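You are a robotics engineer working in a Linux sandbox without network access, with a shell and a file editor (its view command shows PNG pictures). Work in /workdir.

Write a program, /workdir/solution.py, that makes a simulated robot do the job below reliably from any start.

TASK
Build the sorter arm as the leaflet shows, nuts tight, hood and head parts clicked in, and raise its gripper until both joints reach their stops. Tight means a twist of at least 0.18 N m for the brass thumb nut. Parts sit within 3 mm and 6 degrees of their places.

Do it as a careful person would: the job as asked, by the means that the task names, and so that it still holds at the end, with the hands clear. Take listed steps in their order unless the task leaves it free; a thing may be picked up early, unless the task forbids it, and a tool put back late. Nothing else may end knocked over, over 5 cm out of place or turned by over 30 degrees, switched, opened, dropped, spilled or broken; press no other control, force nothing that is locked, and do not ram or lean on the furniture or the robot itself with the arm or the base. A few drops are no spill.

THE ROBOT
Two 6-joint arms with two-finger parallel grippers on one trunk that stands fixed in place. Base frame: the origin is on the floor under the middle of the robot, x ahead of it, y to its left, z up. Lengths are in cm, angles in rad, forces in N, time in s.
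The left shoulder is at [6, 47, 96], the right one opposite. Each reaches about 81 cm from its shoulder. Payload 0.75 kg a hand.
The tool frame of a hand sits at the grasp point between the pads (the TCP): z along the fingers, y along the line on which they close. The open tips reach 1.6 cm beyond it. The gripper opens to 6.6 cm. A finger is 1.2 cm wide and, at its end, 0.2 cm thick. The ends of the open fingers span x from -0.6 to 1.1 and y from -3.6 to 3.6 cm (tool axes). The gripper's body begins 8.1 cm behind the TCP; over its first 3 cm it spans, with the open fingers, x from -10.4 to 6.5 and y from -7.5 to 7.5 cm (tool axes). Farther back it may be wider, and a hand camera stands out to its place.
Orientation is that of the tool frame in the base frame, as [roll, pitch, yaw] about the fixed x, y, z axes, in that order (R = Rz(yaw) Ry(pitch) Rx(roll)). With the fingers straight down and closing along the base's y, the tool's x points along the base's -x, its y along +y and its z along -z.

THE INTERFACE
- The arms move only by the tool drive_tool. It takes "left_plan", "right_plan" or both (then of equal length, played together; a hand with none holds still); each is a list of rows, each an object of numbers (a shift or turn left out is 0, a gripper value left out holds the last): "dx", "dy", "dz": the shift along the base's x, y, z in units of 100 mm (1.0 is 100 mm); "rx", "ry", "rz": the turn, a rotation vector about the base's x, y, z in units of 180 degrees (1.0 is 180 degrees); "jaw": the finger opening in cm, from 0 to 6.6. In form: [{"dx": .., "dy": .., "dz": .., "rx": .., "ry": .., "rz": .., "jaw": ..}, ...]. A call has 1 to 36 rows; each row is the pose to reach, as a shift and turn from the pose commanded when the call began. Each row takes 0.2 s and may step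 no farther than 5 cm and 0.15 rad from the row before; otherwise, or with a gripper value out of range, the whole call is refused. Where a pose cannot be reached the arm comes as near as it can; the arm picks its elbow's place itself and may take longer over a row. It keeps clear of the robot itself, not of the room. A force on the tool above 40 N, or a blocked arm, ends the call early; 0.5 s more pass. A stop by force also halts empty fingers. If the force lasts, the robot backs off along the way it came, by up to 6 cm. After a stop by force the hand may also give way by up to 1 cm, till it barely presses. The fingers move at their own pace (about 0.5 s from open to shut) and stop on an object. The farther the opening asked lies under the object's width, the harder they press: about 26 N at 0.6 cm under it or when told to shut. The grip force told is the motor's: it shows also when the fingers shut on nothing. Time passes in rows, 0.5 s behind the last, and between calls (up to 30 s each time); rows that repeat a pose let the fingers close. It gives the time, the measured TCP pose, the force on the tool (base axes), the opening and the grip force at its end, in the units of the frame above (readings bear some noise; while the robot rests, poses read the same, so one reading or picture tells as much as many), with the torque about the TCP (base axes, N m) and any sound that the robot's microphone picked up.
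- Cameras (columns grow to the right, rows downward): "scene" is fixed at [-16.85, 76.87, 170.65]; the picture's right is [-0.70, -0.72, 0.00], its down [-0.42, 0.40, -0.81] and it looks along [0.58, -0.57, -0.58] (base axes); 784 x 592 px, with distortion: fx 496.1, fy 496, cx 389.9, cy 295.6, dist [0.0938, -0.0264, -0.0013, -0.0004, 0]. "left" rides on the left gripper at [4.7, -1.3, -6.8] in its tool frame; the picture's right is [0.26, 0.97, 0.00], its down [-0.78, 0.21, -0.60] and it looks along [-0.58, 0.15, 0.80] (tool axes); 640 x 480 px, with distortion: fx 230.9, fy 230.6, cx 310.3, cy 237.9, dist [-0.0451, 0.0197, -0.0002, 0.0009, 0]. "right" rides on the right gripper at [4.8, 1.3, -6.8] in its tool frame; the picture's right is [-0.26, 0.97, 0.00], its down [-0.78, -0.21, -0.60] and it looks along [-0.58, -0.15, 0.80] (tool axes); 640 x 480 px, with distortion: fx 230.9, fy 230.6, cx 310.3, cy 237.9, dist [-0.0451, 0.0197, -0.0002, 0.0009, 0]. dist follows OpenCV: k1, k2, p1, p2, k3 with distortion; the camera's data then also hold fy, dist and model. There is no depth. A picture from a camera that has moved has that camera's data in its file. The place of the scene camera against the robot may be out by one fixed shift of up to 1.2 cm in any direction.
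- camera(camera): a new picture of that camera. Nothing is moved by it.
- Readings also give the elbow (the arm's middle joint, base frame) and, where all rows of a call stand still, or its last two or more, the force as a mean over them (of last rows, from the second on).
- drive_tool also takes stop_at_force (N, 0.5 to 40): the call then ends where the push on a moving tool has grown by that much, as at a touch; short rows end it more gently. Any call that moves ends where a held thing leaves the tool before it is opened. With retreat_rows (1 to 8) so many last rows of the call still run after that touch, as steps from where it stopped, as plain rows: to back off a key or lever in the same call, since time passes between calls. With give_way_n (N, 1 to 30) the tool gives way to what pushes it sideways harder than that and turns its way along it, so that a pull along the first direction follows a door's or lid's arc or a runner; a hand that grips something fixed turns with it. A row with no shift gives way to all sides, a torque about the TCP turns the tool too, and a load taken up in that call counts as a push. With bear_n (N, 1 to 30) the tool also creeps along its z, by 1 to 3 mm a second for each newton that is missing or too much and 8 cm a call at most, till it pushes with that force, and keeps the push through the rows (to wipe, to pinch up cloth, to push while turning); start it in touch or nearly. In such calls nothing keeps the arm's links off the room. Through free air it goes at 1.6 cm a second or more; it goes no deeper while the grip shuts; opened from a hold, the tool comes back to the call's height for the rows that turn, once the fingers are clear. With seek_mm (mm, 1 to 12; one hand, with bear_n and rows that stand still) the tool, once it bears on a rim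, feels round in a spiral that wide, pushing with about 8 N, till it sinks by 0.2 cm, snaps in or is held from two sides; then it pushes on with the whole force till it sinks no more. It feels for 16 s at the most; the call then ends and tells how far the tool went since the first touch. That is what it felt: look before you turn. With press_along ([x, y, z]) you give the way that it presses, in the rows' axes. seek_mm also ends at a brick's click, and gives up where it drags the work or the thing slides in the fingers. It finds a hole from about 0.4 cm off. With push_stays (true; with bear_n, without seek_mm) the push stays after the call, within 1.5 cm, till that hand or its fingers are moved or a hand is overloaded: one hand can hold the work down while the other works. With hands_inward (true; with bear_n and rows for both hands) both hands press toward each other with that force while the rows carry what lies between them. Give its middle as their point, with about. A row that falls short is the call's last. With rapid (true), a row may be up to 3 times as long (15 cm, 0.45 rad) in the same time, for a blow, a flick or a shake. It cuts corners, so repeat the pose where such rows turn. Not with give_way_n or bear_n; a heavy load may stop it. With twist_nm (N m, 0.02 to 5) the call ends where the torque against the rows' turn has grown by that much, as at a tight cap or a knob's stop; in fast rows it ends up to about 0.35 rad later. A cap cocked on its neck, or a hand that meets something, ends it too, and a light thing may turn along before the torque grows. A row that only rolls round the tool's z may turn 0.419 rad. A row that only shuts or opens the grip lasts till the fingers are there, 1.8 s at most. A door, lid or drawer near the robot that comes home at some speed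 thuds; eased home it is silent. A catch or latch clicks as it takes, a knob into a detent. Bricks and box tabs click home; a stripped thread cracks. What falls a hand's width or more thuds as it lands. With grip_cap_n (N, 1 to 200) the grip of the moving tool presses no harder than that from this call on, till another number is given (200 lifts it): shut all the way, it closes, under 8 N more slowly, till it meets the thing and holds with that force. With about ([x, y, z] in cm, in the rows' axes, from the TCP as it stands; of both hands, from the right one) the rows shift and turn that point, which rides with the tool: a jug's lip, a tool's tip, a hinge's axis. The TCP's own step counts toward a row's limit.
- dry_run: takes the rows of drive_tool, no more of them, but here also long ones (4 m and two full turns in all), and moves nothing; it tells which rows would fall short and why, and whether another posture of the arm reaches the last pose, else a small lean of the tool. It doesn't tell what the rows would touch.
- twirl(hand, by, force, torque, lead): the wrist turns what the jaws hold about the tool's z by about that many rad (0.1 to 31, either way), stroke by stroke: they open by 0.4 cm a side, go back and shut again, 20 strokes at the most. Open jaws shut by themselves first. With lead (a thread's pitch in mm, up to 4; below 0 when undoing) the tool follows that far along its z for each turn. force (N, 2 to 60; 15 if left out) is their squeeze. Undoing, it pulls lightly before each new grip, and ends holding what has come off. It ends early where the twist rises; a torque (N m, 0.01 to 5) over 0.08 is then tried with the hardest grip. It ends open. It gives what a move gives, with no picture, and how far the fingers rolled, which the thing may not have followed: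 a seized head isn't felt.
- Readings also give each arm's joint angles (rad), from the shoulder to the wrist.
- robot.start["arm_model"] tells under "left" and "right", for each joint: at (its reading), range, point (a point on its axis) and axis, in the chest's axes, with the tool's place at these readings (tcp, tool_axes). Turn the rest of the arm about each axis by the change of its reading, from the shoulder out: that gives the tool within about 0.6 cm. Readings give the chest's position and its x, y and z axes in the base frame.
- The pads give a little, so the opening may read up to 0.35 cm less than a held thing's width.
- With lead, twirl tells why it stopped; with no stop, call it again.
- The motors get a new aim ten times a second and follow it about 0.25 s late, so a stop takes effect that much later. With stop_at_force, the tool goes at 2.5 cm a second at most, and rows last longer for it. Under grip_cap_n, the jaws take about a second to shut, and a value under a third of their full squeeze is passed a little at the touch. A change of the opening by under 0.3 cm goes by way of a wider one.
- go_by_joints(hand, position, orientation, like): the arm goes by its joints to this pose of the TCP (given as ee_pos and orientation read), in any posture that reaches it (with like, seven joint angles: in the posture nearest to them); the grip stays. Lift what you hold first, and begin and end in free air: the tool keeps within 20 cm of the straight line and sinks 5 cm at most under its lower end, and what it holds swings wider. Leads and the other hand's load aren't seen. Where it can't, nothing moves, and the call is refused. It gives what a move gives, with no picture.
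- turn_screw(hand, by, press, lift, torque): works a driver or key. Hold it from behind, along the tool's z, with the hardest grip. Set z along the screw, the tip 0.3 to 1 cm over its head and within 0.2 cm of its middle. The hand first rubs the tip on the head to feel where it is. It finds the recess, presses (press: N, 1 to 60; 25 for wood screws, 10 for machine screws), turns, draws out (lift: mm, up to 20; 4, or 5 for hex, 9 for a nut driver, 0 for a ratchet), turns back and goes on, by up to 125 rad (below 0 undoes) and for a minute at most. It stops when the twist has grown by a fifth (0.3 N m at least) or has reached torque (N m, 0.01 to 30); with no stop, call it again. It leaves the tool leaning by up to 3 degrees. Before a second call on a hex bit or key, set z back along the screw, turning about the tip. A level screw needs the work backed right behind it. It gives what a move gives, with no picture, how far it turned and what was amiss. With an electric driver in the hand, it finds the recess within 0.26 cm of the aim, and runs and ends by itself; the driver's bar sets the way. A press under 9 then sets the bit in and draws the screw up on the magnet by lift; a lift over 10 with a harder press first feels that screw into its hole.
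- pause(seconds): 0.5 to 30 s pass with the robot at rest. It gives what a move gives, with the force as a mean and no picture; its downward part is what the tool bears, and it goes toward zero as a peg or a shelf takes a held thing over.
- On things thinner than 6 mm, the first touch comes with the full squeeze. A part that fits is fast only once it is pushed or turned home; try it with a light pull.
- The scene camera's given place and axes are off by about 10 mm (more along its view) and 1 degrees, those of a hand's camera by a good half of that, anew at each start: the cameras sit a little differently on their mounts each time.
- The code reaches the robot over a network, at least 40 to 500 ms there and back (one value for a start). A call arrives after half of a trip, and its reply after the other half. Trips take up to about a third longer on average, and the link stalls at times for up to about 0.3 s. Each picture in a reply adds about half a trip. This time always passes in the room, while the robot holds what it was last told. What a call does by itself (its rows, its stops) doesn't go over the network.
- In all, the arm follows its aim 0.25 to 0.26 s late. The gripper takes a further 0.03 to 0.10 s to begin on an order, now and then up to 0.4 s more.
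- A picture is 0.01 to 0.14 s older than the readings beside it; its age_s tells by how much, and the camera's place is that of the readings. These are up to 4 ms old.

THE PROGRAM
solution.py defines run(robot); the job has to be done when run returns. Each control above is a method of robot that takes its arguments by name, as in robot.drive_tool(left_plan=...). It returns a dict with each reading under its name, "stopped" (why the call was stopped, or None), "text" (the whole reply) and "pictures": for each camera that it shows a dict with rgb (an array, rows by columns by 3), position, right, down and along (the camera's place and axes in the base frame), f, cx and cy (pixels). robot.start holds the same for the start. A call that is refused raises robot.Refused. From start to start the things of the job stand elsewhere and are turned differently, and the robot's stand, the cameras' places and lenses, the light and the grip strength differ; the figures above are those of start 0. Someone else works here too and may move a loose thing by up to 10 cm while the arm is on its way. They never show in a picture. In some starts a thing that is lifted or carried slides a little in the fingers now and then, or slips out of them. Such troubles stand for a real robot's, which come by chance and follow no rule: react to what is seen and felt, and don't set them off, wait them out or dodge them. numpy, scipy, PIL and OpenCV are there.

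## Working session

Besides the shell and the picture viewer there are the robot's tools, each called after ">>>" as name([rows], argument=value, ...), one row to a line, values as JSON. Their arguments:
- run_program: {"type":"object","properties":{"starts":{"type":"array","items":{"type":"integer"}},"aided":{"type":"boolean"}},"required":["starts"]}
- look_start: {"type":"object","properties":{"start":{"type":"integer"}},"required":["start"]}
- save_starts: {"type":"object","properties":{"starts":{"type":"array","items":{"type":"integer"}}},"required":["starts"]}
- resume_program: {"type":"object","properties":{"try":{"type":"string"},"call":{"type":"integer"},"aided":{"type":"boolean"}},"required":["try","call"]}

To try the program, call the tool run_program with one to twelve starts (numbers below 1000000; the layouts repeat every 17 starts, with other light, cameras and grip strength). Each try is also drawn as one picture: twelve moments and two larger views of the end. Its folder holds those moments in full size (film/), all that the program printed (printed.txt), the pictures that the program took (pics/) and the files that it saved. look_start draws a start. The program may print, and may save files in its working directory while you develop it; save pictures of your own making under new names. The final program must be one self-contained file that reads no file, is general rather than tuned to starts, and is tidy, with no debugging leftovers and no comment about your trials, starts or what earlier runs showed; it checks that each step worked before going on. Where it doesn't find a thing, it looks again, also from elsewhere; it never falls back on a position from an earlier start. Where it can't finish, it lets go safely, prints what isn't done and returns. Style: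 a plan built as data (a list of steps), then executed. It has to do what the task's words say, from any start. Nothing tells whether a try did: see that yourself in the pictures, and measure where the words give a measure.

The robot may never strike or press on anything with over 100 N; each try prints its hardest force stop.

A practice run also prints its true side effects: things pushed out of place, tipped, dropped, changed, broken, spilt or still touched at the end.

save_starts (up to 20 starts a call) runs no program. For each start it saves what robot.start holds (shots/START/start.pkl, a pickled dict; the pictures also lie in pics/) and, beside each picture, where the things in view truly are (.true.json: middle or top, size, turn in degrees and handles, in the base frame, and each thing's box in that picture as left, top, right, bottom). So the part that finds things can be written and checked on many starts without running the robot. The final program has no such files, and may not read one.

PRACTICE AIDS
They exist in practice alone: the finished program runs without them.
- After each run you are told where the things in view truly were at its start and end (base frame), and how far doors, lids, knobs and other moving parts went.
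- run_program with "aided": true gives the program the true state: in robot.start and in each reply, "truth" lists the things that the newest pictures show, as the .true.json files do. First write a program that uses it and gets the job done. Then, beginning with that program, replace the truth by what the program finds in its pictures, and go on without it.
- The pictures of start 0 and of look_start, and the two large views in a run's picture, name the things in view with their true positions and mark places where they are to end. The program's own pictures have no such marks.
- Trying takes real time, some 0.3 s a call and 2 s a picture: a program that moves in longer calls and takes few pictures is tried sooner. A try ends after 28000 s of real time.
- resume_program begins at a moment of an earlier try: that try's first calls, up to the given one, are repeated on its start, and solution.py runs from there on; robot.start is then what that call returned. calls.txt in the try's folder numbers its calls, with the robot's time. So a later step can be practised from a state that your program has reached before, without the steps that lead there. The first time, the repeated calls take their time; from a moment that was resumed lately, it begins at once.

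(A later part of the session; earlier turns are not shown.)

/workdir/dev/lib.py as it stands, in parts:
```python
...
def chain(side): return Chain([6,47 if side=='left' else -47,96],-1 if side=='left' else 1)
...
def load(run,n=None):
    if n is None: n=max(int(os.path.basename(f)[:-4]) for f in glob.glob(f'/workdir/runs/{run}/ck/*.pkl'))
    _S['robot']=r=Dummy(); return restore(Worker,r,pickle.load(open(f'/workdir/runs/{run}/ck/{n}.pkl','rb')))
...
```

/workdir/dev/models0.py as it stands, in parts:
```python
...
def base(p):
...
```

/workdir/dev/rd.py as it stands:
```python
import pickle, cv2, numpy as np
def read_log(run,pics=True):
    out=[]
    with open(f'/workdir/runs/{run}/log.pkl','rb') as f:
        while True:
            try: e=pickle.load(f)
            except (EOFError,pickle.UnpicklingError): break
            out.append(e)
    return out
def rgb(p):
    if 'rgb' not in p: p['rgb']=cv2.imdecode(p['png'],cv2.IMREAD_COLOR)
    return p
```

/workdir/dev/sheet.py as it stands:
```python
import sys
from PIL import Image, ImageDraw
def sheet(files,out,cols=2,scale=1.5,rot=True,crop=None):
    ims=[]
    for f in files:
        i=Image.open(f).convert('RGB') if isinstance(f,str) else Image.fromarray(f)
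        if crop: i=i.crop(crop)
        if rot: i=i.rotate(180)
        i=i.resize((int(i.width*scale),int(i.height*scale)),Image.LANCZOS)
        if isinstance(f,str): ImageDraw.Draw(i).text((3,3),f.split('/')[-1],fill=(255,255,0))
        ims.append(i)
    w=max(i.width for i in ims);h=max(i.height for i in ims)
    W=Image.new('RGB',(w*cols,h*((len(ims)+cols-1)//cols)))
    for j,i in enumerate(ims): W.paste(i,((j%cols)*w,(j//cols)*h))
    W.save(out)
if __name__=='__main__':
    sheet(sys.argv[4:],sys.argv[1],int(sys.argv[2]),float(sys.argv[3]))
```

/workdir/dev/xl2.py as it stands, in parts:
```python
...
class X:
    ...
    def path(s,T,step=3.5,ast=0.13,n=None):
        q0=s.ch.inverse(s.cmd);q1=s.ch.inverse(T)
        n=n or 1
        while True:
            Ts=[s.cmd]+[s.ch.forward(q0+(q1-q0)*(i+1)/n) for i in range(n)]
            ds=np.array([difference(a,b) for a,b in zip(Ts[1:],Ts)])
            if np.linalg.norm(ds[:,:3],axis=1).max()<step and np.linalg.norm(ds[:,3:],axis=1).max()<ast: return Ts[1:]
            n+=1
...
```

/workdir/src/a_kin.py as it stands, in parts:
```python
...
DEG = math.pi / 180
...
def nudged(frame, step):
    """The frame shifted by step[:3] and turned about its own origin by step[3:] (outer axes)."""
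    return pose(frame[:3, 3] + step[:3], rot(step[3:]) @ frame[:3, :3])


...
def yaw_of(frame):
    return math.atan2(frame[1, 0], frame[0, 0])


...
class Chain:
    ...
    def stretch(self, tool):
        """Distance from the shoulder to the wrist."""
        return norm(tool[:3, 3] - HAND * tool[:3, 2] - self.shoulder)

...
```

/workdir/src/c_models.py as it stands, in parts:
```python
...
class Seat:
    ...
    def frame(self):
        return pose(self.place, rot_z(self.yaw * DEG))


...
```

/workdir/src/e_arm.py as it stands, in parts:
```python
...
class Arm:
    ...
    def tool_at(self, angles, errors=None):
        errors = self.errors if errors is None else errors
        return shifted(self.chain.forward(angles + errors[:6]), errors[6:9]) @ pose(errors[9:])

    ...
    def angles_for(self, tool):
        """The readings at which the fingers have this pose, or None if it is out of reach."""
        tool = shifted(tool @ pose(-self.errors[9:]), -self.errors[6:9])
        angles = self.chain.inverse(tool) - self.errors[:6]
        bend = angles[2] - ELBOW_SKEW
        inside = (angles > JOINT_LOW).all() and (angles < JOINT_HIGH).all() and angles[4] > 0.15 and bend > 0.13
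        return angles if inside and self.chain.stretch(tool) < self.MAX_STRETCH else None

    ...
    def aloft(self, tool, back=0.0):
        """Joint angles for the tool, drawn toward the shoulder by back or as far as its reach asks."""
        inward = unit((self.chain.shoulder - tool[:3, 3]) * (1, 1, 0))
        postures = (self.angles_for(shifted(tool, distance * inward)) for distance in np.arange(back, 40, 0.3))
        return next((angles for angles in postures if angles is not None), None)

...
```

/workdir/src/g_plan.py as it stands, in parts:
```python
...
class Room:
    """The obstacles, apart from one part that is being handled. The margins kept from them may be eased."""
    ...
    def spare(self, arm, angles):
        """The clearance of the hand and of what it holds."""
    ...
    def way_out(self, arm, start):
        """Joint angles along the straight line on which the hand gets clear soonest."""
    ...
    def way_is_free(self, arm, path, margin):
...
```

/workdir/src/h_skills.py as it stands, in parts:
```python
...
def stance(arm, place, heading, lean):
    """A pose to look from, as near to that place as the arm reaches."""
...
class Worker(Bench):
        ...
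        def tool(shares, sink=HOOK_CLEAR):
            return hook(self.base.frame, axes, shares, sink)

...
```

```bash
cd /workdir; cat src/e_arm.py src/i_main.py; cat dev/full.py dev/lib.py
```

```text
# ---------------------------------------------------------------- the arms

class Trouble(Exception):
    """A step didn't go as planned."""


class Arm:
    """One arm. Poses are those of the true fingers; errors holds what the joint readings leave out:
    six joint offsets, a shift of the shoulder and a shift of the tool."""

    MAX_STRETCH, MAX_BIAS = 60.25, np.array([0.35, 0.35, 0.45, 0.02, 0.02, 0.02])

    def __init__(self, robot, side):
        self.robot, self.side = robot, side
        self.sign = 1 if side == 'left' else -1
        self.chain = Chain((6, 47 * self.sign, 96), -self.sign)
        self.errors = np.zeros(12)
        self.held = self.grasp = self.in_hand = self.gripped = None
        self.bias, self.clicks = np.zeros(6), 0
        self.take(robot.start)
        self.aim = self.order = self.sense = self.command = None
        data = robot.start['pictures'][side]
        left, _, right = np.linalg.svd(np.array([data['right'], data['down'], data['along']], float).T)
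        self.mount = inv(self.reading) @ pose(data['position'], left @ right)
        self.relax()

    def take(self, reply):
        def value(name):
            return reply[f'{self.side}_{name}']
        self.reply = reply
        self.reading = pose(value('ee_pos'), Rotation.from_euler('xyz', value('orientation')).as_matrix())
        self.angles = self.chain.inverse(self.reading, np.array(value('joint angles'))[[0, 1, 3, 4, 5, 6]])
        self.gap, self.force = value('finger_gap'), np.array(value('wrist_force'))
        self.twist = -float(self.reading[:3, 2] @ value('torque'))
        heard = str(reply.get('heard'))
        self.clicks += heard.count('snap') - heard.count('pop')

    def hold(self, part, grasp, in_hand):
        self.held, self.grasp, self.in_hand, self.gripped = part, grasp, in_hand, in_hand

    def relax(self, angles=None):
        """Lets the arm rest where it is (or at these angles) without pushing, and fixes the commanded pose there."""
        self.aim, self.sense = self.angles if angles is None else angles, np.zeros(6)
        self.order = self.order_for(self.aim)
        self.command = self.pose_for(self.order)
        try:
            self.take(self.robot.go_by_joints(
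                hand=self.side, position=self.command[:3, 3].tolist(), like=self.reply[f'{self.side}_joint angles'],
                orientation=Rotation.from_matrix(self.command[:3, :3]).as_euler('xyz').tolist()))
            fixed = not self.reply['stopped']
        except self.robot.Refused:
            fixed = False
        if not fixed:
            self.command = self.reading

    def order_for(self, angles):
        """The joint order that brings the readings to these angles, against sag and friction."""
        reach = norm((self.chain.links(angles)[1][3] - self.chain.shoulder)[:2])
        friction = np.array([0.0022, 0.003 + 0.00024 * reach, 0.006, 0.002, 0.0025, 0.0025])
        order = angles + friction * self.sense - (0, 0.00042 * reach, 0.008 + 0.006 * ramp(angles[2], 1.1, 0.7), 0, 0, 0)
        order[2] = max(order[2], ELBOW_SKEW + 0.06)
        return order

    def tool_at(self, angles, errors=None):
        errors = self.errors if errors is None else errors
        return shifted(self.chain.forward(angles + errors[:6]), errors[6:9]) @ pose(errors[9:])

    @property
    def tool(self):
        return self.tool_at(self.angles)

    def angles_for(self, tool):
        """The readings at which the fingers have this pose, or None if it is out of reach."""
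        tool = shifted(tool @ pose(-self.errors[9:]), -self.errors[6:9])
        angles = self.chain.inverse(tool) - self.errors[:6]
        bend = angles[2] - ELBOW_SKEW
        inside = (angles > JOINT_LOW).all() and (angles < JOINT_HIGH).all() and angles[4] > 0.15 and bend > 0.13
        return angles if inside and self.chain.stretch(tool) < self.MAX_STRETCH else None

    def pose_for(self, order):
        return nudged(self.chain.forward(order), self.bias)

    def rows_through(self, orders, pace):
        """Poses that lead through the joint orders in steps of at most pace (cm)."""
        poses, last = [], self.order
        for order in orders:
            for count in itertools.count(1):
                leg = [self.pose_for(q) for q in np.linspace(last, order, count + 1)]
                steps = [difference(b, a) for a, b in zip(leg, leg[1:])]
                if all(norm(step[:3]) < pace and norm(step[3:]) < min(0.125, 0.06 * pace) for step in steps):
                    break
            poses += leg[1:]
            last = order
        return poses

    def send(self, poses, jaw=None, **options):
        """Plays the poses; gives the reason if the robot stopped on the way."""
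        for first in range(0, len(poses), 36):
            rows = []
            for goal in poses[first:first + 36]:
                step = difference(goal, self.command) / (10, 10, 10, math.pi, math.pi, math.pi)
                rows.append(dict(zip(('dx', 'dy', 'dz', 'rx', 'ry', 'rz'), step.tolist()), **({} if jaw is None else {'jaw': jaw})))
            self.take(self.robot.drive_tool(**{self.side + '_plan': rows}, **options))
            self.command = goal
            stopped = self.reply['stopped'] or 'hand out of reach' in self.reply['text'] and f'the {self.side} arm fell short'
            if stopped:
                self.relax()
                return stopped
        return None

    def follow(self, path, pace=3.0, free=True, jaw=None, **options):
        """Drives the readings along a path of joint angles. In free air the remaining error is learnt."""
        orders = []
        for angles in path:
            self.sense = np.where(np.abs(angles - self.aim) > 0.0015, np.sign(angles - self.aim), self.sense)
            self.aim = angles
            orders.append(self.order_for(angles))
        poses = self.rows_through(orders, pace)
        self.order = orders[-1]
        stopped = self.send(poses + poses[-1:], jaw, **options)
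        if free and not stopped and self.force[2] > 13:
            self.relax()
            return f'something is in the way of the {self.side} hand'
        if free and not stopped:
            error = np.clip(difference(self.reading, self.chain.forward(self.aim)), -self.MAX_BIAS, self.MAX_BIAS)
            self.bias = np.clip(self.bias - 0.45 * error, -self.MAX_BIAS, self.MAX_BIAS)
        return stopped

    def line(self, *goals):
        """Joint angles along straight lines from the aim through the goals."""
        path, last = [], self.tool_at(self.aim)
        for goal in goals:
            step = difference(goal, last)
            count = int(max(norm(step[:3]) / 1.2, norm(step[3:]) / 0.1)) + 1
            path += [self.angles_for(nudged(last, step * (k + 1) / count)) for k in range(count)]
            last = goal
        if path[-1] is None:
            raise Trouble(f'the {self.side} arm does not reach')
        return [angles for angles in path if angles is not None]

    def glide(self, *goals, pace=1.25, **options):
        return self.follow(self.line(*goals), pace, **options)

    def aloft(self, tool, back=0.0):
        """Joint angles for the tool, drawn toward the shoulder by back or as far as its reach asks."""
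        inward = unit((self.chain.shoulder - tool[:3, 3]) * (1, 1, 0))
        postures = (self.angles_for(shifted(tool, distance * inward)) for distance in np.arange(back, 40, 0.3))
        return next((angles for angles in postures if angles is not None), None)

    def rise(self, height):
        angles = self.aloft(raised(self.tool, height))
        if angles is None:
            raise Trouble(f'the {self.side} arm does not reach')
        return self.glide(self.tool_at(angles))

    def settle(self, goal, tolerance=0.08, tries=3):
        """Comes down on the goal again and again, so that friction acts alike, till the fingers are there."""
        for _ in range(tries):
            error = difference(self.tool, goal)
            if norm(error[:2]) < tolerance and abs(error[2]) < 2.5 * tolerance and norm(error[3:]) < 0.15 * tolerance:
                break
            top = raised(goal, 1.0)
            top = top if self.angles_for(top) is not None else goal
            stopped = self.glide(top, goal)
            if stopped:
                raise Trouble(stopped)

    def touch_down(self, goal, deepest):
        """Goes down, from a little above the goal's height to deepest below it, till something bears the hand."""
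        unloaded = self.force[2]
        for depth in np.arange(0, deepest + 0.3, 0.4):
            stopped = self.glide(raised(goal, -depth), pace=0.6, free=False)
            lag = self.tool[2, 3] - goal[2, 3] + depth
            if stopped or lag > 0.7 or lag > 0.1 and self.force[2] > unloaded + 3:
                return True
        return False

    @property
    def rolled(self):
        return self.chain.sign * self.aim[5]

    def roll(self, angle, rest=2, **options):
        """Turns the last joint alone (above 0: clockwise as the hand sees it)."""
        count = int(abs(angle) / 0.4) + 1
        poses = [self.command @ pose(axes=rot_z(angle * (k + 1) / count)) for k in range(count)]
        step = np.array([0, 0, 0, 0, 0, self.chain.sign * angle])
        self.aim, self.order = self.aim + step, self.order + step
        return self.send(poses + poses[-1:] * rest, **options)

    def grip(self, jaw, squeeze=200):
        self.send([self.command] * 3, float(min(jaw, WIDE_OPEN)), grip_cap_n=squeeze)


class Calibration:
    """A Kalman filter over both arms' errors and the base's place (x, y, z, yaw), fed with sightings of the base."""

    ARM_SPREAD = [0.02, 0.02, 0.02, 0.05, 0.05, 0.05, 0.5, 0.5, 0.5, 0.1, 0.1, 0.1]
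    WOBBLE = np.array([0.08, 0.08, 0.08, 0.003, 0.003, 0.003])

    def __init__(self, arms):
        self.arms = arms
        self.state = np.r_[arms[0].errors, arms[1].errors, 0, 0, DESK + FEET, 0]
        self.covariance = np.diag(np.r_[self.ARM_SPREAD, self.ARM_SPREAD, 1, 1, 0.1, 1] ** 2)

    def base(self, state=None):
        x, y, z, yaw = (self.state if state is None else state)[24:]
        return pose((x, y, z), rot_z(yaw))

    def restart_base(self, frame):
        for index, value, spread in ((24, frame[0, 3], 10), (25, frame[1, 3], 10), (27, yaw_of(frame), 0.5)):
            self.state[index] = value
            self.covariance[index] = self.covariance[:, index] = 0
            self.covariance[index, index] = spread ** 2

    def loosen_base(self, distance):
        self.covariance[24:, 24:] += np.diag((distance * np.array([1, 1, 0, 0.06])) ** 2)

    def update(self, arm, angles, fit):
        """Takes in a fit of the base; gives the likeliest pose of the base in that camera's frame."""
        first = 12 * self.arms.index(arm)

        def sighted(values):
            eye = arm.tool_at(angles, values[first:first + 12]) @ pose(values[28:31], rot(values[31:])) @ arm.mount
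            return inv(eye) @ self.base(values[:28])

        def misfit(values):
            return difference(inv(fit.hinge) @ sighted(values) @ inv(fit.frame) @ fit.hinge, np.eye(4))

        start = values = np.r_[self.state, np.zeros(6)]
        covariance = np.diag(np.r_[np.zeros(24), 0.02, 0.02, 0, 0.0005, self.WOBBLE] ** 2)
        covariance[:28, :28] += self.covariance
        for _ in range(3):
            error = misfit(values)
            slopes = np.array([(misfit(values + 1e-5 * axis) - error) / 1e-5 for axis in np.eye(34)]).T
            gain = covariance @ slopes.T @ np.linalg.inv(slopes @ covariance @ slopes.T + 4 * np.linalg.inv(fit.information))
            values = start - gain @ (error + slopes @ (start - values))
        self.state, self.covariance = values[:28], (covariance - gain @ slopes @ covariance)[:28, :28]
        for number, each in enumerate(self.arms):
            each.errors = self.state[12 * number:12 * number + 12]
        return sighted(values)


# ---------------------------------------------------------------- the job

@dataclass(frozen=True)
class Step:
    goal: str
    skill: object
    seat: Seat = None


PLAN = [
    Step('base found', Worker.find_base),
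    Step('parts found', Worker.survey),
    Step('turret servo in its pocket', Worker.put, TURRET_POCKET),
    Step('battery in its bay', Worker.put, BATTERY_BAY),
    *(Step(f'large servo {k} in its cradle', Worker.put, seat) for k, seat in enumerate(CRADLES, 1)),
    *(Step(f'strap {k} on its posts', Worker.put, seat) for k, seat in enumerate(STRAP_POSTS, 1)),
    *(Step(f'thumb nut {k} {goal}', skill, seat) for k, seat in enumerate(STUDS, 1)
      for goal, skill in (('on its stud', Worker.start_nut), ('tight', Worker.tighten))),
    Step('servo board on its pins', Worker.put, BOARD_PINS),
    *(Step(f'{seat.kind} {goal}', skill, seat) for seat in (HOOD_PAD, *HEAD_POCKETS)
      for goal, skill in (('in its place', Worker.put), ('clicked in', Worker.click))),
    Step('arm raised to its stops', Worker.lift_arm),
    Step('hands clear', Worker.stand_clear),
]
ATTEMPTS = 12


def carry_out(worker, step):
    worker.setbacks, worker.choice, worker.base_hidden = [], None, False
    for attempt in range(ATTEMPTS):
        worker.attempt = attempt
        try:
            if attempt:
                worker.recover()
            step.skill(worker, *[step.seat] if step.seat else [])
            return True
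        except (Trouble, worker.robot.Refused, np.linalg.LinAlgError) as trouble:
            print(f'{step.goal}: {trouble}')
            note('TROUBLE', step.goal, trouble)  # dev
            mark('trouble')  # dev
    return False


def run(robot):
    worker = Worker(robot)
    for number, step in enumerate(PLAN):
        if not carry_out(worker, step):
            carry_out(worker, PLAN[-1])
            print('Not done:', ', '.join(step.goal for step in PLAN[number:-1]) or step.goal)
            return
    print('The sorter arm is built and raised.')


def run(robot):
    execute(robot, PLAN)
import sys,pickle,glob,time,json
sys.path.insert(0,'/workdir/dev')
def _load(*names):
    for n in names:
        f=glob.glob(f'/workdir/src/{n}_*.py')[0]
        exec(compile(open(f).read(),f,'exec'),globals())
import os
_load(*[n for n in os.environ.get('MODS','abcdefghi') if glob.glob(f'/workdir/src/{n}_*.py')])
from rd import read_log, rgb as withrgb
from sheet import sheet
from plot import panel, grid
np.set_printoptions(precision=2,suppress=True,linewidth=200)
def campose(p):
    u,_,vt=np.linalg.svd(np.array([p['right'],p['down'],p['along']],float).T); return pose(p['position'],u@vt)
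def toolpose(r,side): return pose(r[side+'_ee_pos'],Rotation.from_euler('xyz',r[side+'_orientation']).as_matrix())
def overlay(pic,items,k=3,crop=None,pad=25,size=None,raw=None,turn=True):
    """items: (points in the camera frame, colours)"""
    im=np.clip(pic.rgb if raw is None else raw,0,255).astype('u1')
    px=[pic.pixels(ideal_of(p)) for p,c in items]
    if crop is None: crop=(0,0,640,480)
    elif isinstance(crop,str):
        a=px[0] if len(px[0]) else np.array([[320,200]]); lo=a.min(0)-pad;hi=a.max(0)+pad
        if size: m=(lo+hi)/2;h=(hi-lo).max()/2;lo=m-h;hi=m+h
        crop=(*lo,*hi)
    if size: k=size/(crop[2]-crop[0])
    M=np.array([[k,0,-k*crop[0]],[0,k,-k*crop[1]]],float)
    im=cv2.warpAffine(im,M,(int(round((crop[2]-crop[0])*k)),int(round((crop[3]-crop[1])*k))),flags=cv2.INTER_CUBIC)
    for a,(p,c) in zip(px,items):
        c=np.broadcast_to(c,(len(a),3))
        for q,cc in zip(a,c): cv2.circle(im,(int((q[0]-crop[0])*k*16),int((q[1]-crop[1])*k*16)),int(16*(1.0 if k<3 else 1.3)),tuple(int(v) for v in cc),-1,cv2.LINE_AA,4)
    return im[::-1,::-1].copy() if turn else im
def fitdots(f):
    if not hasattr(f,'agree') or len(f.agree)!=len(f.outline.points): return (np.zeros((0,3)),(0,0,0))
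    return (apply(f.frame,f.outline.points),np.where((f.agree>0.2)[:,None],(0,255,0),np.where((f.outline.telling>0)[:,None],(255,0,255),(0,200,255))))
def label(im,t):
    for i,s in enumerate(t.split('\n')):
        cv2.putText(im,s,(3,13+14*i),0,0.45,(0,0,0),3);cv2.putText(im,s,(3,13+14*i),0,0.45,(255,255,0),1)
    return im
def bundle(make,par,free,views,iters=6,reaches=None,psig=0.5,verbose=True):
    """views: dicts pic, frame (solid in the camera), others(callable or list), sig; fits the free parameters and all the frames"""
    names=list(free); p0=np.array([par[n] for n in names])
    for it in range(iters):
        reach=(reaches or [4,4,3,3,2,2,2,2,2,2])[it]
        S=Solid(make(par)); dC=[]
        for n in names:
            q=dict(par);q[n]+=1e-3; dC.append((np.concatenate([np.r_[p[1],p[2]] for p in make(q)])-S.corners)/1e-3)
        dC=np.array(dC); K=len(names); A=np.eye(K)/psig**2; b=(p0-np.array([par[n] for n in names]))/psig**2; back=[]; rs=[]
        for v in views:
            pic=v['pic']; o=Outline(pic,S,v['frame'],v.get('others',()),2.5)
            if len(o.points)<10: back.append(None); continue
            off,q=o.measure(pic,v['frame'],reach)
            if 'mask' in v: q=q*v['mask'](o)
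            P=apply(v['frame'],o.points); al=(ideal_of(P)*o.normal).sum(1); rate=np.c_[o.normal,-al]*(pic.focal/P[:,2:])
            c=P.mean(0); Jv=np.c_[rate,np.cross(P-c,rate)]; e=S.edges[o.edge]
            dP=dC[:,e[:,0]]*(1-o.share)[:,None]+dC[:,e[:,1]]*o.share[:,None]
            Jp=np.einsum('knj,nj->nk',dP,rate@v['frame'][:3,:3])
            w=q/(1+(off/(0.4*reach))**2)**2; rs.append(off[q>0.3])
            H=(Jv.T*w)@Jv+np.diag(1/np.array(v.get('sig',[1,1,1,.1,.1,.1]))**2); B=(Jv.T*w)@Jp; g=(Jv.T*w)@off; Hi=np.linalg.inv(H)
            A+=(Jp.T*w)@Jp-B.T@Hi@B; b+=(Jp.T*w)@off-B.T@Hi@g; back.append((Hi,B,g,c))
        d=np.linalg.solve(A,b)
        for n,x in zip(names,d): par[n]+=x
        for v,k in zip(views,back):
            if k is None: continue
            s=k[0]@(k[2]-k[1]@d); v['frame']=nudged(pose(k[3]),s)@pose(-k[3])@v['frame']
        if verbose: print('it',it,'median |r|',np.median(abs(np.concatenate(rs))).round(3),len(np.concatenate(rs)))
    sd=np.sqrt(np.diag(np.linalg.inv(A)))
    print('  '.join(f'{n}={par[n]:.2f}'+(f'(~{s:.2f})' if s>0.03 else '') for n,s in zip(names,sd)))
    return par
def joints(r,side): return np.array(r[side+'_joint angles'])[[0,1,3,4,5,6]]
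def chain(side): return Chain([6,47 if side=='left' else -47,96],-1 if side=='left' else 1)
def truebase(r):
    b=[t for t in r['truth'] if t['name']=='sorter arm base'][0]
    return pose([*b['centre'][:2],75.6],rot_z(b['yaw']*DEG))
def shots_of(L):
    """yields (entry, side, picture data, last readings)"""
    last=None
    for e in L:
        if 'left_finger_gap' in e['r']: last=e['r']
        if e['name']=='camera':
            s=e['kw']['camera']; yield e,s,withrgb(e['r']['pictures'][s]),last
NAMES={'large servo':'large servo','servo strap':'strap','turret servo':'turret servo','servo board':'servo board','battery pack':'battery','brass thumb nut':'thumb nut','board hood':'hood','wrist servo':'wrist servo','wrist camera':'wrist camera','claw gripper':'claw'}
CENTRE={'large servo':(0,.35,1.25),'strap':(0,0,.3),'thumb nut':(0,0,.7),'turret servo':(0,0,3),'wrist servo':(0,0,1.6),'servo board':(0,0,.8),'battery':(0,0,1),'hood':(0,0,1.5),'wrist camera':(.3,0,2.2),'claw':(2.3,0,1.1)}
def truth_parts(things):
    return [(NAMES[t['name']],pose(t['centre'],rot_z(t['yaw']*DEG))@pose(-np.array(CENTRE[NAMES[t['name']]])),t.get('tilt',0)) for t in things if t['name'] in NAMES]
def layout(n):
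    lay=pickle.load(open('/workdir/dev/layouts.pkl','rb'))
    if n%17 in lay: return lay[n%17]
    out=[]
    for c in ('scene','left','right'):
        for t in json.load(open(f'/workdir/shots/{n%17}/pics/000_{c}.true.json'))['things']:
            if not any(u['name']==t['name'] and norm(np.subtract(u['centre'],t['centre']))<0.5 for u in out): out.append(t)
    return out
class Replay:
    def __init__(s,L): s.start=L[0]['r']; s.next=None
    def camera(s,camera): return s.next
def replay_survey(run):
    L=read_log(run); R=Replay(L); b=Bench(R); views=[]; known=False
    for e in L[1:]:
        if e['name']!='camera':
            for a in b.arms: a.take(e['r'])
            continue
        s=e['kw']['camera']; a=b.arms[s=='right']; withrgb(e['r']['pictures'][s]); R.next=e['r']; v=b.look(a)
        if e['tag']=='first':
            a.mount=inv(fit_mount(v).frame); f=(known and b.sight_base(v)) or b.search_base(v); known=known or bool(f)
        else: f=b.sight_base(v)
        v.fit=f; views.append(v)
    return b,views
exec(open('/workdir/dev/log.py').read()); exec(open('/workdir/dev/aid.py').read())
def note(*a): print(*[_fmt(x) for x in a])
def mark(*a): pass
def keep(*a): pass
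class Dummy:
    def __init__(s): s.start={}; s.truth=[]; s.seen=[]; s.n=0
def load(run,n=None):
    if n is None: n=max(int(os.path.basename(f)[:-4]) for f in glob.glob(f'/workdir/runs/{run}/ck/*.pkl'))
    _S['robot']=r=Dummy(); return restore(Worker,r,pickle.load(open(f'/workdir/runs/{run}/ck/{n}.pkl','rb')))
@functools.lru_cache(None)
def picfiles(run):
    calls=[e['n'] for e in read_log(run) if e['name']=='camera']
    files=sorted(glob.glob(f'/workdir/runs/{run}/pics/*.png'),key=lambda f:int(os.path.basename(f).split('_')[0]))
    files=[f for f in files if not os.path.basename(f).startswith('000')]
    return dict(zip(calls[::-1],files[::-1]))
def picdata(run,n):
    f=picfiles(run)[n]
    d=json.load(open(f[:-4]+'.json')); d['rgb']=cv2.imread(f)[...,::-1].copy(); return d
def read_fits(run):
    out=[]
    with open(f'/workdir/runs/{run}/fits.pkl','rb') as f:
        while True:
            try: out.append(pickle.load(f))
            except (EOFError,pickle.UnpicklingError): return out
def offset(run): return 0
def at_look(run,n):
    _S['robot']=r=Dummy(); b=restore(Worker,r,pickle.load(open(f'/workdir/runs/{run}/ck/{n}.look','rb'))); r.n=n
    side=picfiles(run)[n].split('_')[-1][:-4]; arm=b.arms[side=='right']
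    return b,View(arm,picdata(run,n),np.median(b.tints[side],0) if len(b.tints[side]) else None)
```

```bash
cd /workdir; cp -r src src_bak9; cat dev/ed.py; cat dev/log.py dev/aid.py; sed -n 1,200p src/d_vision.py | grep -n "class Fit" -A75
```

```text
def sub(f,a,b,n=1):
    f='/workdir/'+f if f[0]!='/' else f
    s=open(f).read(); assert a in s,(f,a); open(f,'w').write(s.replace(a,b) if n==0 else s.replace(a,b,n))
def between(f,a,b,new):
    f='/workdir/'+f if f[0]!='/' else f; s=open(f).read(); i=s.index(a); j=s.index(b,i) if b else len(s); open(f,'w').write(s[:i]+new+s[j:])


import pickle as _pk, time as _time, os as _os
class Logged:
    """dev wrapper: records every call"""
    def __init__(s,robot):
        s._r=robot; s.start=robot.start; s.Refused=robot.Refused; s.n=0; s.tag=''; s.truth=[]; s.seen=[]
        s.f=open('log.pkl','wb'); s._put('start',{},robot.start,0)
    def _put(s,name,kw,r,dt):
        d={k:v for k,v in r.items() if k!='pictures'}
        if r.get('truth'):
            s.truth=r['truth']
            for t in r['truth']:
                s.seen=[u for u in s.seen if not (u['name']==t['name'] and (t['name']=='sorter arm base' or norm(np.subtract(u['centre'],t['centre']))<1))][-150:]+[t]
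        if r.get('pictures'):
            d['pictures']={c:{k:v for k,v in p.items() if k!='rgb'} for c,p in r['pictures'].items()}
        _pk.dump(dict(n=s.n,name=name,kw=kw,r=d,dt=dt,tag=s.tag),s.f); s.f.flush()
        if name!='camera' and name!='start':
            extra=r.get('stopped') or ''
            for key in r:
                if not key.startswith(('left','right','chest','stop')) and key not in ('stopped','text','t','truth','pictures'): extra+=f' {key}={r[key]}'
            for line in r.get('text','').split('\n'):
                if line and not line.startswith(('left','right','chest','t:','stopped')) and line.split(':')[0] not in r: extra+=' // '+line
                if 'out of reach' in line: extra+=' // '+line
            if extra: note('   !',extra)
    def __getattr__(s,name):
        fn=getattr(s._r,name)
        def call(**kw):
            t=_time.time(); s.n+=1
            r=fn(**kw); s._put(name,kw,r,_time.time()-t); s.reply=r; return r
        return call


_S = {'robot': None, 'bench': None, 'keep': None, 'step': 0}
_NAMES={'large servo':'large servo','servo strap':'strap','turret servo':'turret servo','servo board':'servo board','battery pack':'battery','brass thumb nut':'thumb nut','board hood':'hood','wrist servo':'wrist servo','wrist camera':'wrist camera','claw gripper':'claw'}
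_CENTRE={'large servo':(0,.35,1.25),'strap':(0,0,.3),'thumb nut':(0,0,.7),'turret servo':(0,0,3),'wrist servo':(0,0,1.6),'servo board':(0,0,.8),'battery':(0,0,1),'hood':(0,0,1.5),'wrist camera':(.3,0,2.2),'claw':(2.3,0,1.1)}
def _fmt(a):
    if isinstance(a, np.ndarray):
        if a.shape == (6,): return '[' + ' '.join(f'{v*10:.1f}' for v in a[:3]) + '|' + ' '.join(f'{v/DEG:.1f}' for v in a[3:]) + ']'
        return '[' + ' '.join(f'{v:.2f}' for v in a.ravel()) + ']'
    if isinstance(a, (float, np.floating)): return f'{a:.2f}'
    return str(a)
def note(*a):
    r = _S['robot']
    with open('notes.txt', 'a') as f: f.write(f'{r.n if r else 0} ' + ' '.join(_fmt(x) for x in a) + '\n')
def keep(tag, view, fit):
    r = _S['robot']
    if r is None or not hasattr(fit, 'agree') or len(fit.agree) != len(fit.outline.points): return
    with open('fits.pkl', 'ab') as f:
        _pk.dump(dict(n=r.n, tag=tag, side=view.arm.side, frame=fit.frame, merit=fit.merit, score=fit.score, points=apply(fit.frame, fit.outline.points).astype('f4'), agree=fit.agree.astype('f4'), telling=fit.outline.telling.astype('i1')), f)
def describe(g):
    x = g.tool[:3, 0]; return f'{math.degrees(math.atan2(x[1], x[0])):.0f}/{math.degrees(math.asin(x[2])):.0f}'
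def _truth(name, near):
    r = _S['robot']
    T = [t for t in r.truth if _NAMES.get(t['name']) == name]
    return min(T, key=lambda t: norm(np.array(t['centre']) - near)) if T else None
def check_truth(b, p):
    c = apply(p.frame, _CENTRE[p.kind.name]); T = [t for t in _S['robot'].seen if _NAMES.get(t['name']) == p.kind.name]
    if not T: return 0
    t = min(T, key=lambda t: norm(np.array(t['centre']) - c)); per = 360 / p.kind.folds
    return norm(np.array(t['centre']) - c) + abs((math.degrees(yaw_of(p.frame)) - t['yaw'] + per / 2) % per - per / 2) / 20
def true_error(b, p, target):
    r = _S['robot']; B = [t for t in r.seen if t['name'] == 'sorter arm base']
    t = _truth(p.kind.name, apply(p.frame, _CENTRE[p.kind.name]))
    if not B or t is None: return ''
    base = pose([*B[-1]['centre'][:2], 75.6], rot_z(B[-1]['yaw'] * DEG))
    e = apply(inv(base), t['centre']) - apply(target, _CENTRE[p.kind.name]); per = 360 / p.kind.folds
    return 'T[' + ' '.join(f'{v*10:.1f}' for v in e) + f"|t{t.get('tilt', 0):.0f} {(t['yaw'] - math.degrees(yaw_of(base @ target)) + per / 2) % per - per / 2:.1f}]"
_SEATS = [TURRET_POCKET, BATTERY_BAY, *CRADLES, *STRAP_POSTS, *STUDS, BOARD_PINS, HOOD_PAD, *HEAD_POCKETS]
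_ARM = 'errors gripped in_hand mount aim sense order command bias reading angles gap force twist reply clicks'.split()
def mark(tag):
    b, r = _S['bench'], _S['robot']
    if b is None: return
    d = dict(step=_S['step'], tag=tag, arms=[{**{k: getattr(a, k) for k in _ARM}, 'reply': {k: v for k, v in a.reply.items() if k not in ('pictures', 'truth')}, 'held': b.parts.index(a.held) if a.held else None, 'grasp': (grasps_of(a.held.kind).index(a.grasp) if a.grasp in grasps_of(a.held.kind) else vars(a.grasp)) if a.held else None} for a in b.arms],
             state=b.calibration.state, cov=b.calibration.covariance, tints=b.tints, base=b.base.frame, seen=r.seen[-40:] if tag == 'look' else r.seen, truth=r.truth, origin=b.origin, lost_at=b.lost_at, shares=b.shares, known=b.base_known, mistakes=[],
             parts=[{**{k: v for k, v in vars(p).items() if k not in ('solid', 'kind')}, 'kind': p.kind.name, 'seat': _SEATS.index(p.seat) if p.seat else None} for p in b.parts])
    _os.makedirs('ck', exist_ok=True); _pk.dump(d, open(f'ck/{r.n}.pkl' if tag != 'look' else f'ck/{r.n}.look', 'wb'))
    if tag != 'look': note('MARK', _S['step'], tag)
def restore(cls, robot, d):
    start = robot.start
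    robot.start = {**start, 'pictures': {s: dict(right=(1, 0, 0), down=(0, 1, 0), along=(0, 0, 1), position=(0, 0, 0)) for s in ('left', 'right')}}
    for s in ('left', 'right'):
        for k, v in (('ee_pos', (30, 0, 100)), ('orientation', (3.1, 0, 3.1)), ('joint angles', [0] * 7), ('finger_gap', 0), ('gripper_force', 0), ('wrist_force', (0, 0, 0)), ('torque', (0, 0, 0))): robot.start.setdefault(f'{s}_{k}', v)
    relax, Arm.relax = Arm.relax, lambda s: None
    b = cls(robot); Arm.relax = relax
    b.parts = []
    for p in d['parts']:
        t = Thing(KINDS[p['kind']].solid, p['frame'], KINDS[p['kind']]); vars(t).update({k: v for k, v in p.items() if k != 'kind'}); t.seat = None if p.get('seat') is None else _SEATS[p['seat']]; b.parts.append(t)
    for a, s in zip(b.arms, d['arms']):
        a.bias = np.zeros(6); a.clicks = 0; a.gripped = s['in_hand']; vars(a).update(s); a.held = None if s['held'] is None else b.parts[s['held']]; a.grasp = (Grasp(**s['grasp']) if isinstance(s['grasp'], dict) else grasps_of(a.held.kind)[s['grasp']]) if a.held and s.get('grasp') is not None else None
    b.calibration.state, b.calibration.covariance, b.tints, b.base.frame = d['state'], d['cov'], {k: v if isinstance(v, list) else [v] for k, v in d['tints'].items()}, d['base']
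    b.lost_at = d.get('lost_at'); b.shares = d.get('shares', np.zeros(2)); b.base.solid = base_solid(b.shares)
    b.renew_landmarks(); robot.seen = d['seen']; robot.truth = d.get('truth', []); b.origin = d.get('origin'); b.base_known = d.get('known', True); _S['step'] = d['step']
    return b
def begin(cls, robot):
    robot = _S['robot'] = Logged(robot)
    if _RESUME:
        import base64
        d = _pk.loads(base64.b64decode(_RESUME)); b = restore(cls, robot, d); robot.n = _RESUME_AT
    else: b = cls(robot)
    _S['bench'] = b
    return b
def say(b, arm, tag, seat):
    note('  ' + tag, f'q6 {arm.angles[5]:.2f} tw {arm.twist:.3f} gap {arm.gap:.2f}', arm.force, apply(inv(b.base.frame @ seat.frame) @ arm.tool, (0, 0, 1.2)) * 10)
def joints_now():
    r = _S['robot']
    return ' '.join(f"{t['name'][:4]} {t.get('now', t['centre'])}" for t in r.truth if t['name'] in ('forearm', 'upper arm', 'sorter arm base'))
def execute(robot, plan):
    b = begin(Worker, robot)
    while _S['step'] < len(plan):
        step = plan[_S['step']]
        if not carry_out(b, step):
            note('GAVE UP', step.goal); return
        _S['step'] += 1
        mark('step')
    note('FINISHED')
170:class Fit:
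171-    """Fits a solid's pose in the camera's frame. The pose may leave the guess by a step (shift, turn) taken
172-    in the frame hinge, with the given standard deviations."""
173-
174-    def __init__(self, picture, solid, guess, hinge, spread, others=(), search=0, reaches=(6, 4, 3, 2), spacing=3.0, start=np.zeros(6)):
175-        self.guess, self.hinge, self.step = guess, hinge, start
176-        self.prior = np.diag(1 / np.array(spread, float) ** 2)
177-        self.frame, self.information = self.placed(), self.prior
178-        self.count = self.found = self.score = self.merit = self.evidence = 0
179-        if search:
180-            outline = Outline(picture, solid, self.frame, others, 1.5 * spacing)
181-            if np.count_nonzero(outline.telling) < 8:
182-                return
183-            shift, _ = outline.best_shift(picture, self.frame, search, 2 if search <= 24 else 3)
184-            self.solve(picture, outline, outline.normal @ shift, 0.2 * (outline.telling > 0), 20.0)
185-        for reach in reaches:
186-            self.outline = outline = Outline(picture, solid, self.frame, others, spacing)
187-            if len(outline.points) < 6:
188-                return
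189-            offset, quality = outline.measure(picture, self.frame, reach)
190-            self.agree = (np.abs(self.solve(picture, outline, offset, quality, 0.3 * reach)) < 1.1) * ramp(quality, 0.05, 0.4)
191-        telling = outline.telling > 0
192-        self.count, self.found = np.count_nonzero(telling), float(self.agree[telling].sum())
193-        self.score = self.found / max(self.count, 1)
194-        self.merit = (self.found + self.agree[~telling].sum()) / max(self.count + 0.6 * np.count_nonzero(~telling), 1)
195-        self.evidence = self.agree.sum() - 0.4 * self.count - 0.25 * np.count_nonzero(~telling) - self.step @ self.prior @ self.step
196-
197-    def placed(self):
198-        return self.hinge @ pose(self.step[:3], rot(self.step[3:])) @ inv(self.hinge) @ self.guess
199-
200-    def solve(self, picture, outline, offset, weight, tolerance):
```

```bash
cd /workdir; grep -n "TROUBLE" -B12 runs/033_start321/notes.txt | sed -n 1,70p | cut -c1-200
```

```text
6-31  at 0.59 [1.1 -0.5 -0.6|-0.0 0.1 -0.0]
7-31  turn 0.59 0.49 57.58 28.34 0.25
8-34  held 0.61 [0.0 -0.2 0.1|0.0 -0.4 -0.1] -0.23
9-34 MARK 2 held
10-36   see 0.70 0.71 [-0.5 -1.5 32.7|-0.1 -0.4 0.0] T[-1.5 -0.9 34.0|t1 0.0] F0
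11-39   see 0.75 0.72 [-0.3 -0.0 24.8|-0.2 0.1 -0.1] T[-0.7 0.2 26.0|t1 0.0] F0
12-46   touch 0.66 0.73 [1.5 -0.2 -1.5|-0.1 -0.5 0.1] T[1.4 -0.5 0.0|t0 0.0] F9
13-50  done 0.77 [0.5 0.1 -0.5|0.0 0.1 0.3] T[1.3 0.5 0.0|t0 0.0]
14-50 MARK 3 step
15-50 battery right 180/20 9.69 relay
16-57  at 0.99 [-0.9 -0.2 -0.3|-0.3 0.2 0.3]
17-60  held 0.98 [0.3 -0.2 0.0|-0.1 0.1 -0.3] -0.07
18:63 TROUBLE battery in its bay the base is not where it was
--
81-246   see 0.62 0.81 [-2.5 2.7 26.7|-0.0 0.3 -0.2] T[-2.6 2.9 26.5|t0 0.0] F-0
82-250   see 0.66 0.90 [0.6 1.3 17.1|0.3 -0.3 -0.1] T[0.6 1.3 17.5|t1 0.0] F-1
83-252   touch 0.62 0.88 [-2.3 -1.1 18.3|-0.3 0.2 -0.1] T[-2.2 -1.1 18.5|t0 0.0] F1
84-256   see 0.63 0.85 [0.1 -0.3 19.0|0.1 -0.1 -0.1] T[-0.2 -0.9 18.5|t0 0.0] F-0
85-260   touch 0.58 0.91 [-0.6 -0.8 7.5|-0.1 -0.0 -0.2] T[-1.2 -1.0 7.5|t1 0.0] F4
86-265   see 0.59 0.83 [0.4 -0.6 19.0|-0.1 0.1 0.2] T[0.4 -1.1 19.5|t1 0.0] F-0
87-269   touch 0.56 0.85 [-1.6 -1.1 9.2|-0.3 0.9 -0.2] T[-1.2 -1.0 10.5|t2 0.0] F10
88-273   see 0.63 0.81 [0.8 -0.8 19.5|0.0 -0.3 0.1] T[0.4 -1.1 19.5|t1 0.0] F1
89-278   touch 0.59 0.90 [-0.3 -0.3 -0.3|-0.2 0.2 0.3] T[-0.2 -0.9 -0.5|t0 0.0] F11
90-282  done 0.95 [-0.5 -0.3 -0.0|-0.1 0.0 0.2] T[-0.2 -0.9 -0.5|t0 0.0]
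91-282 MARK 8 step
92-282 thumb nut left 180/3 1.08 
93:284 TROUBLE thumb nut 1 on its stud the thumb nut lies tilted
--
334-695  at 0.74 [-0.5 0.1 -0.9|-0.0 0.0 -0.1]
335-695  turn 0.74 0.60 64.96 41.38 0.56
336-698  held 0.83 [0.0 0.2 -0.3|-0.0 -0.0 0.1] -0.12
337-698 MARK 12 held
338-701   see 0.69 0.80 [-1.0 -3.4 21.8|0.1 0.2 0.1] T[-1.0 -2.6 23.0|t0 1.0] F-2
339-703   see 0.77 0.82 [-0.4 -0.0 8.8|0.2 -0.0 -0.1] T[-0.4 0.6 10.0|t0 1.0] F1
340-706   touch 0.64 0.81 [-0.6 0.3 -1.3|0.1 -0.0 -0.4] T[-0.4 0.6 0.0|t0 0.0] F6
341-710  done 0.89 [-0.6 0.1 -1.1|0.1 0.1 -0.1] T[-0.4 0.6 0.0|t0 0.0]
342-710 MARK 13 step
343-710 hood right -0/20 9.52 relay
344-719  at 0.99 [1.1 0.7 0.4|0.1 0.1 -0.3]
345-722  held 0.92 [-0.4 0.1 0.2|-0.1 0.0 0.2] -0.07
346:726 TROUBLE hood in its place the base is not where it was
347-726 MARK 13 trouble
348:727 TROUBLE hood in its place no free way for the right arm
349-727 MARK 13 trouble
350:728 TROUBLE hood in its place no free way for the right arm
351-728 MARK 13 trouble
352:729 TROUBLE hood in its place no free way for the right arm
353-729 MARK 13 trouble
354:730 TROUBLE hood in its place no free way for the right arm
355-730 MARK 13 trouble
356:731 TROUBLE hood in its place no free way for the right arm
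357-731 MARK 13 trouble
358:732 TROUBLE hood in its place no free way for the right arm
359-732 MARK 13 trouble
360:733 TROUBLE hood in its place no free way for the right arm
361-733 MARK 13 trouble
362:734 TROUBLE hood in its place no free way for the right arm
363-734 MARK 13 trouble
364:735 TROUBLE hood in its place no free way for the right arm
365-735 MARK 13 trouble
366:736 TROUBLE hood in its place no free way for the right arm
367-736 MARK 13 trouble
368:737 TROUBLE hood in its place no free way for the right arm
```

```bash
cd /workdir/dev; cat > t11.py <<'E'
from lib import *
b=load('033_start321',727)
arm=b.arms[1]
print(arm.held.kind.name, arm.aim, arm.tool[:3,3], arm.chain.stretch(arm.tool), b.base.frame[:3,3], yaw_of(b.base.frame)/DEG)
room=Room(b,arm.held)
print('spare',room.spare(arm,arm.aim))
leave=room.way_out(arm,arm.aim)
for a in leave: print(a, arm.tool_at(a)[:3,3], room.spare(arm,a), arm.chain.stretch(arm.tool_at(a)))
for e in read_log('033_start321'):
    if 722<=e['n']<=726 and e['name']=='drive_tool':
        print(e['n'], len(e['kw'].get('right_plan',[])), len(e['kw'].get('left_plan',[])), e['r']['right_ee_pos'], e['r']['right_joint angles'])
b0=load('033_start321',710)
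print([ (p.kind.name,p.frame[:3,3]) for p in b0.parts if not p.seat])
E
python t11.py
```

```text
hood [ 1.33  1.05  0.66 -0.29  1.18 -2.14] [26.59 12.86 83.01] 59.157595810313516 [34.85  4.92 75.58] 82.06344798612452
spare 1.8223852949240218
[ 1.33  1.05  0.66 -0.29  1.18 -2.14] [26.55 12.66 82.77] 1.8223852949240218 59.0646614526565
[ 1.34  1.11  0.51 -0.28  1.27 -2.16] [26.55 13.47 83.66] 1.3967418493071868 59.93003790988845
723 36 0 [38.68, -24.76, 102.68] [0.489, 0.063, 0.0, 1.623, 0.22, 1.375, 1.166]
724 36 0 [24.67, 4.71, 102.79] [1.121, 0.543, 0.0, 0.935, 0.29, 1.447, -2.663]
725 20 0 [26.22, 13.88, 83.09] [1.33, 1.056, 0.0, 0.648, -0.283, 1.183, -2.14]
[('hood', array([ 41.92, -31.03,  75.25])), ('wrist camera', array([ 35.25, -27.94,  75.22])), ('claw', array([ 39.06, -46.06,  75.28])), ('wrist servo', array([ 28.61, -23.48,  75.28]))]
```

```bash
cd /workdir/dev; cat > t11.py <<'E'
from lib import *
b=load('033_start321',727)
arm=b.arms[1]
room=Room(b,arm.held)
home = stance(arm, (26, 40 * arm.sign, 106), 0, 0)
goal=arm.angles_for(home)
leave=room.way_out(arm,arm.aim); enter=room.way_out(arm,goal)
def detour(self, arm, leave, enter, chance, mixed, N=600):
    trees = [[path[:k + 1] for k in range(len(path))] if mixed else [path] for path in (leave, enter)]
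    for count in range(N):
        own, other = trees[count % 2], trees[1 - count % 2]
        branch = own[chance.integers(len(own) // 2 * (count % 8 > 1 or not mixed), len(own))]
        step = chance.normal((0, 0, 3, 0, 0, 0), (3, 3, 3, 0.12, 0.12, 0.2)) * (chance.choice((0.3,0.6,1,1.5)) if mixed else 1)
        if mixed==2:
            via = arm.aloft(nudged(arm.tool_at(branch[-1]), step))
        else: via = arm.angles_for(nudged(arm.tool_at(branch[-1]), step))
        if via is not None and self.spare(arm, via) > 1.2 and self.way_is_free(arm, [branch[-1], via], 1.0):
            own.append(branch + [via])
            if self.way_is_free(arm, [via, other[-1][-1]], 1.0):
                return count,trees[0][-1] + trees[1][-1][::-1]
    return None,len(trees[0])
for mixed in (0,1,2):
  for seed in range(6):
    t=time.time(); c,p=detour(room,arm,leave,enter,np.random.default_rng(seed),mixed)
    print(mixed,seed,c,len(p) if c else ('tree',p),round(time.time()-t,1),flush=True)
E
timeout 550 python t11.py
```

```text
0 0 None ('tree', 4) 10.5
0 1 100 13 2.2
0 2 331 19 5.8
0 3 46 15 1.0
0 4 46 13 1.2
0 5 160 16 2.6
1 0 266 21 6.4
1 1 204 20 4.9
1 2 535 21 12.8
1 3 98 17 2.2
1 4 250 13 5.4
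1 5 472 19 11.3
2 0 293 18 8.0
2 1 128 19 3.5
2 2 406 16 10.1
2 3 98 16 2.1
2 4 102 17 3.1
2 5 308 15 8.7
```

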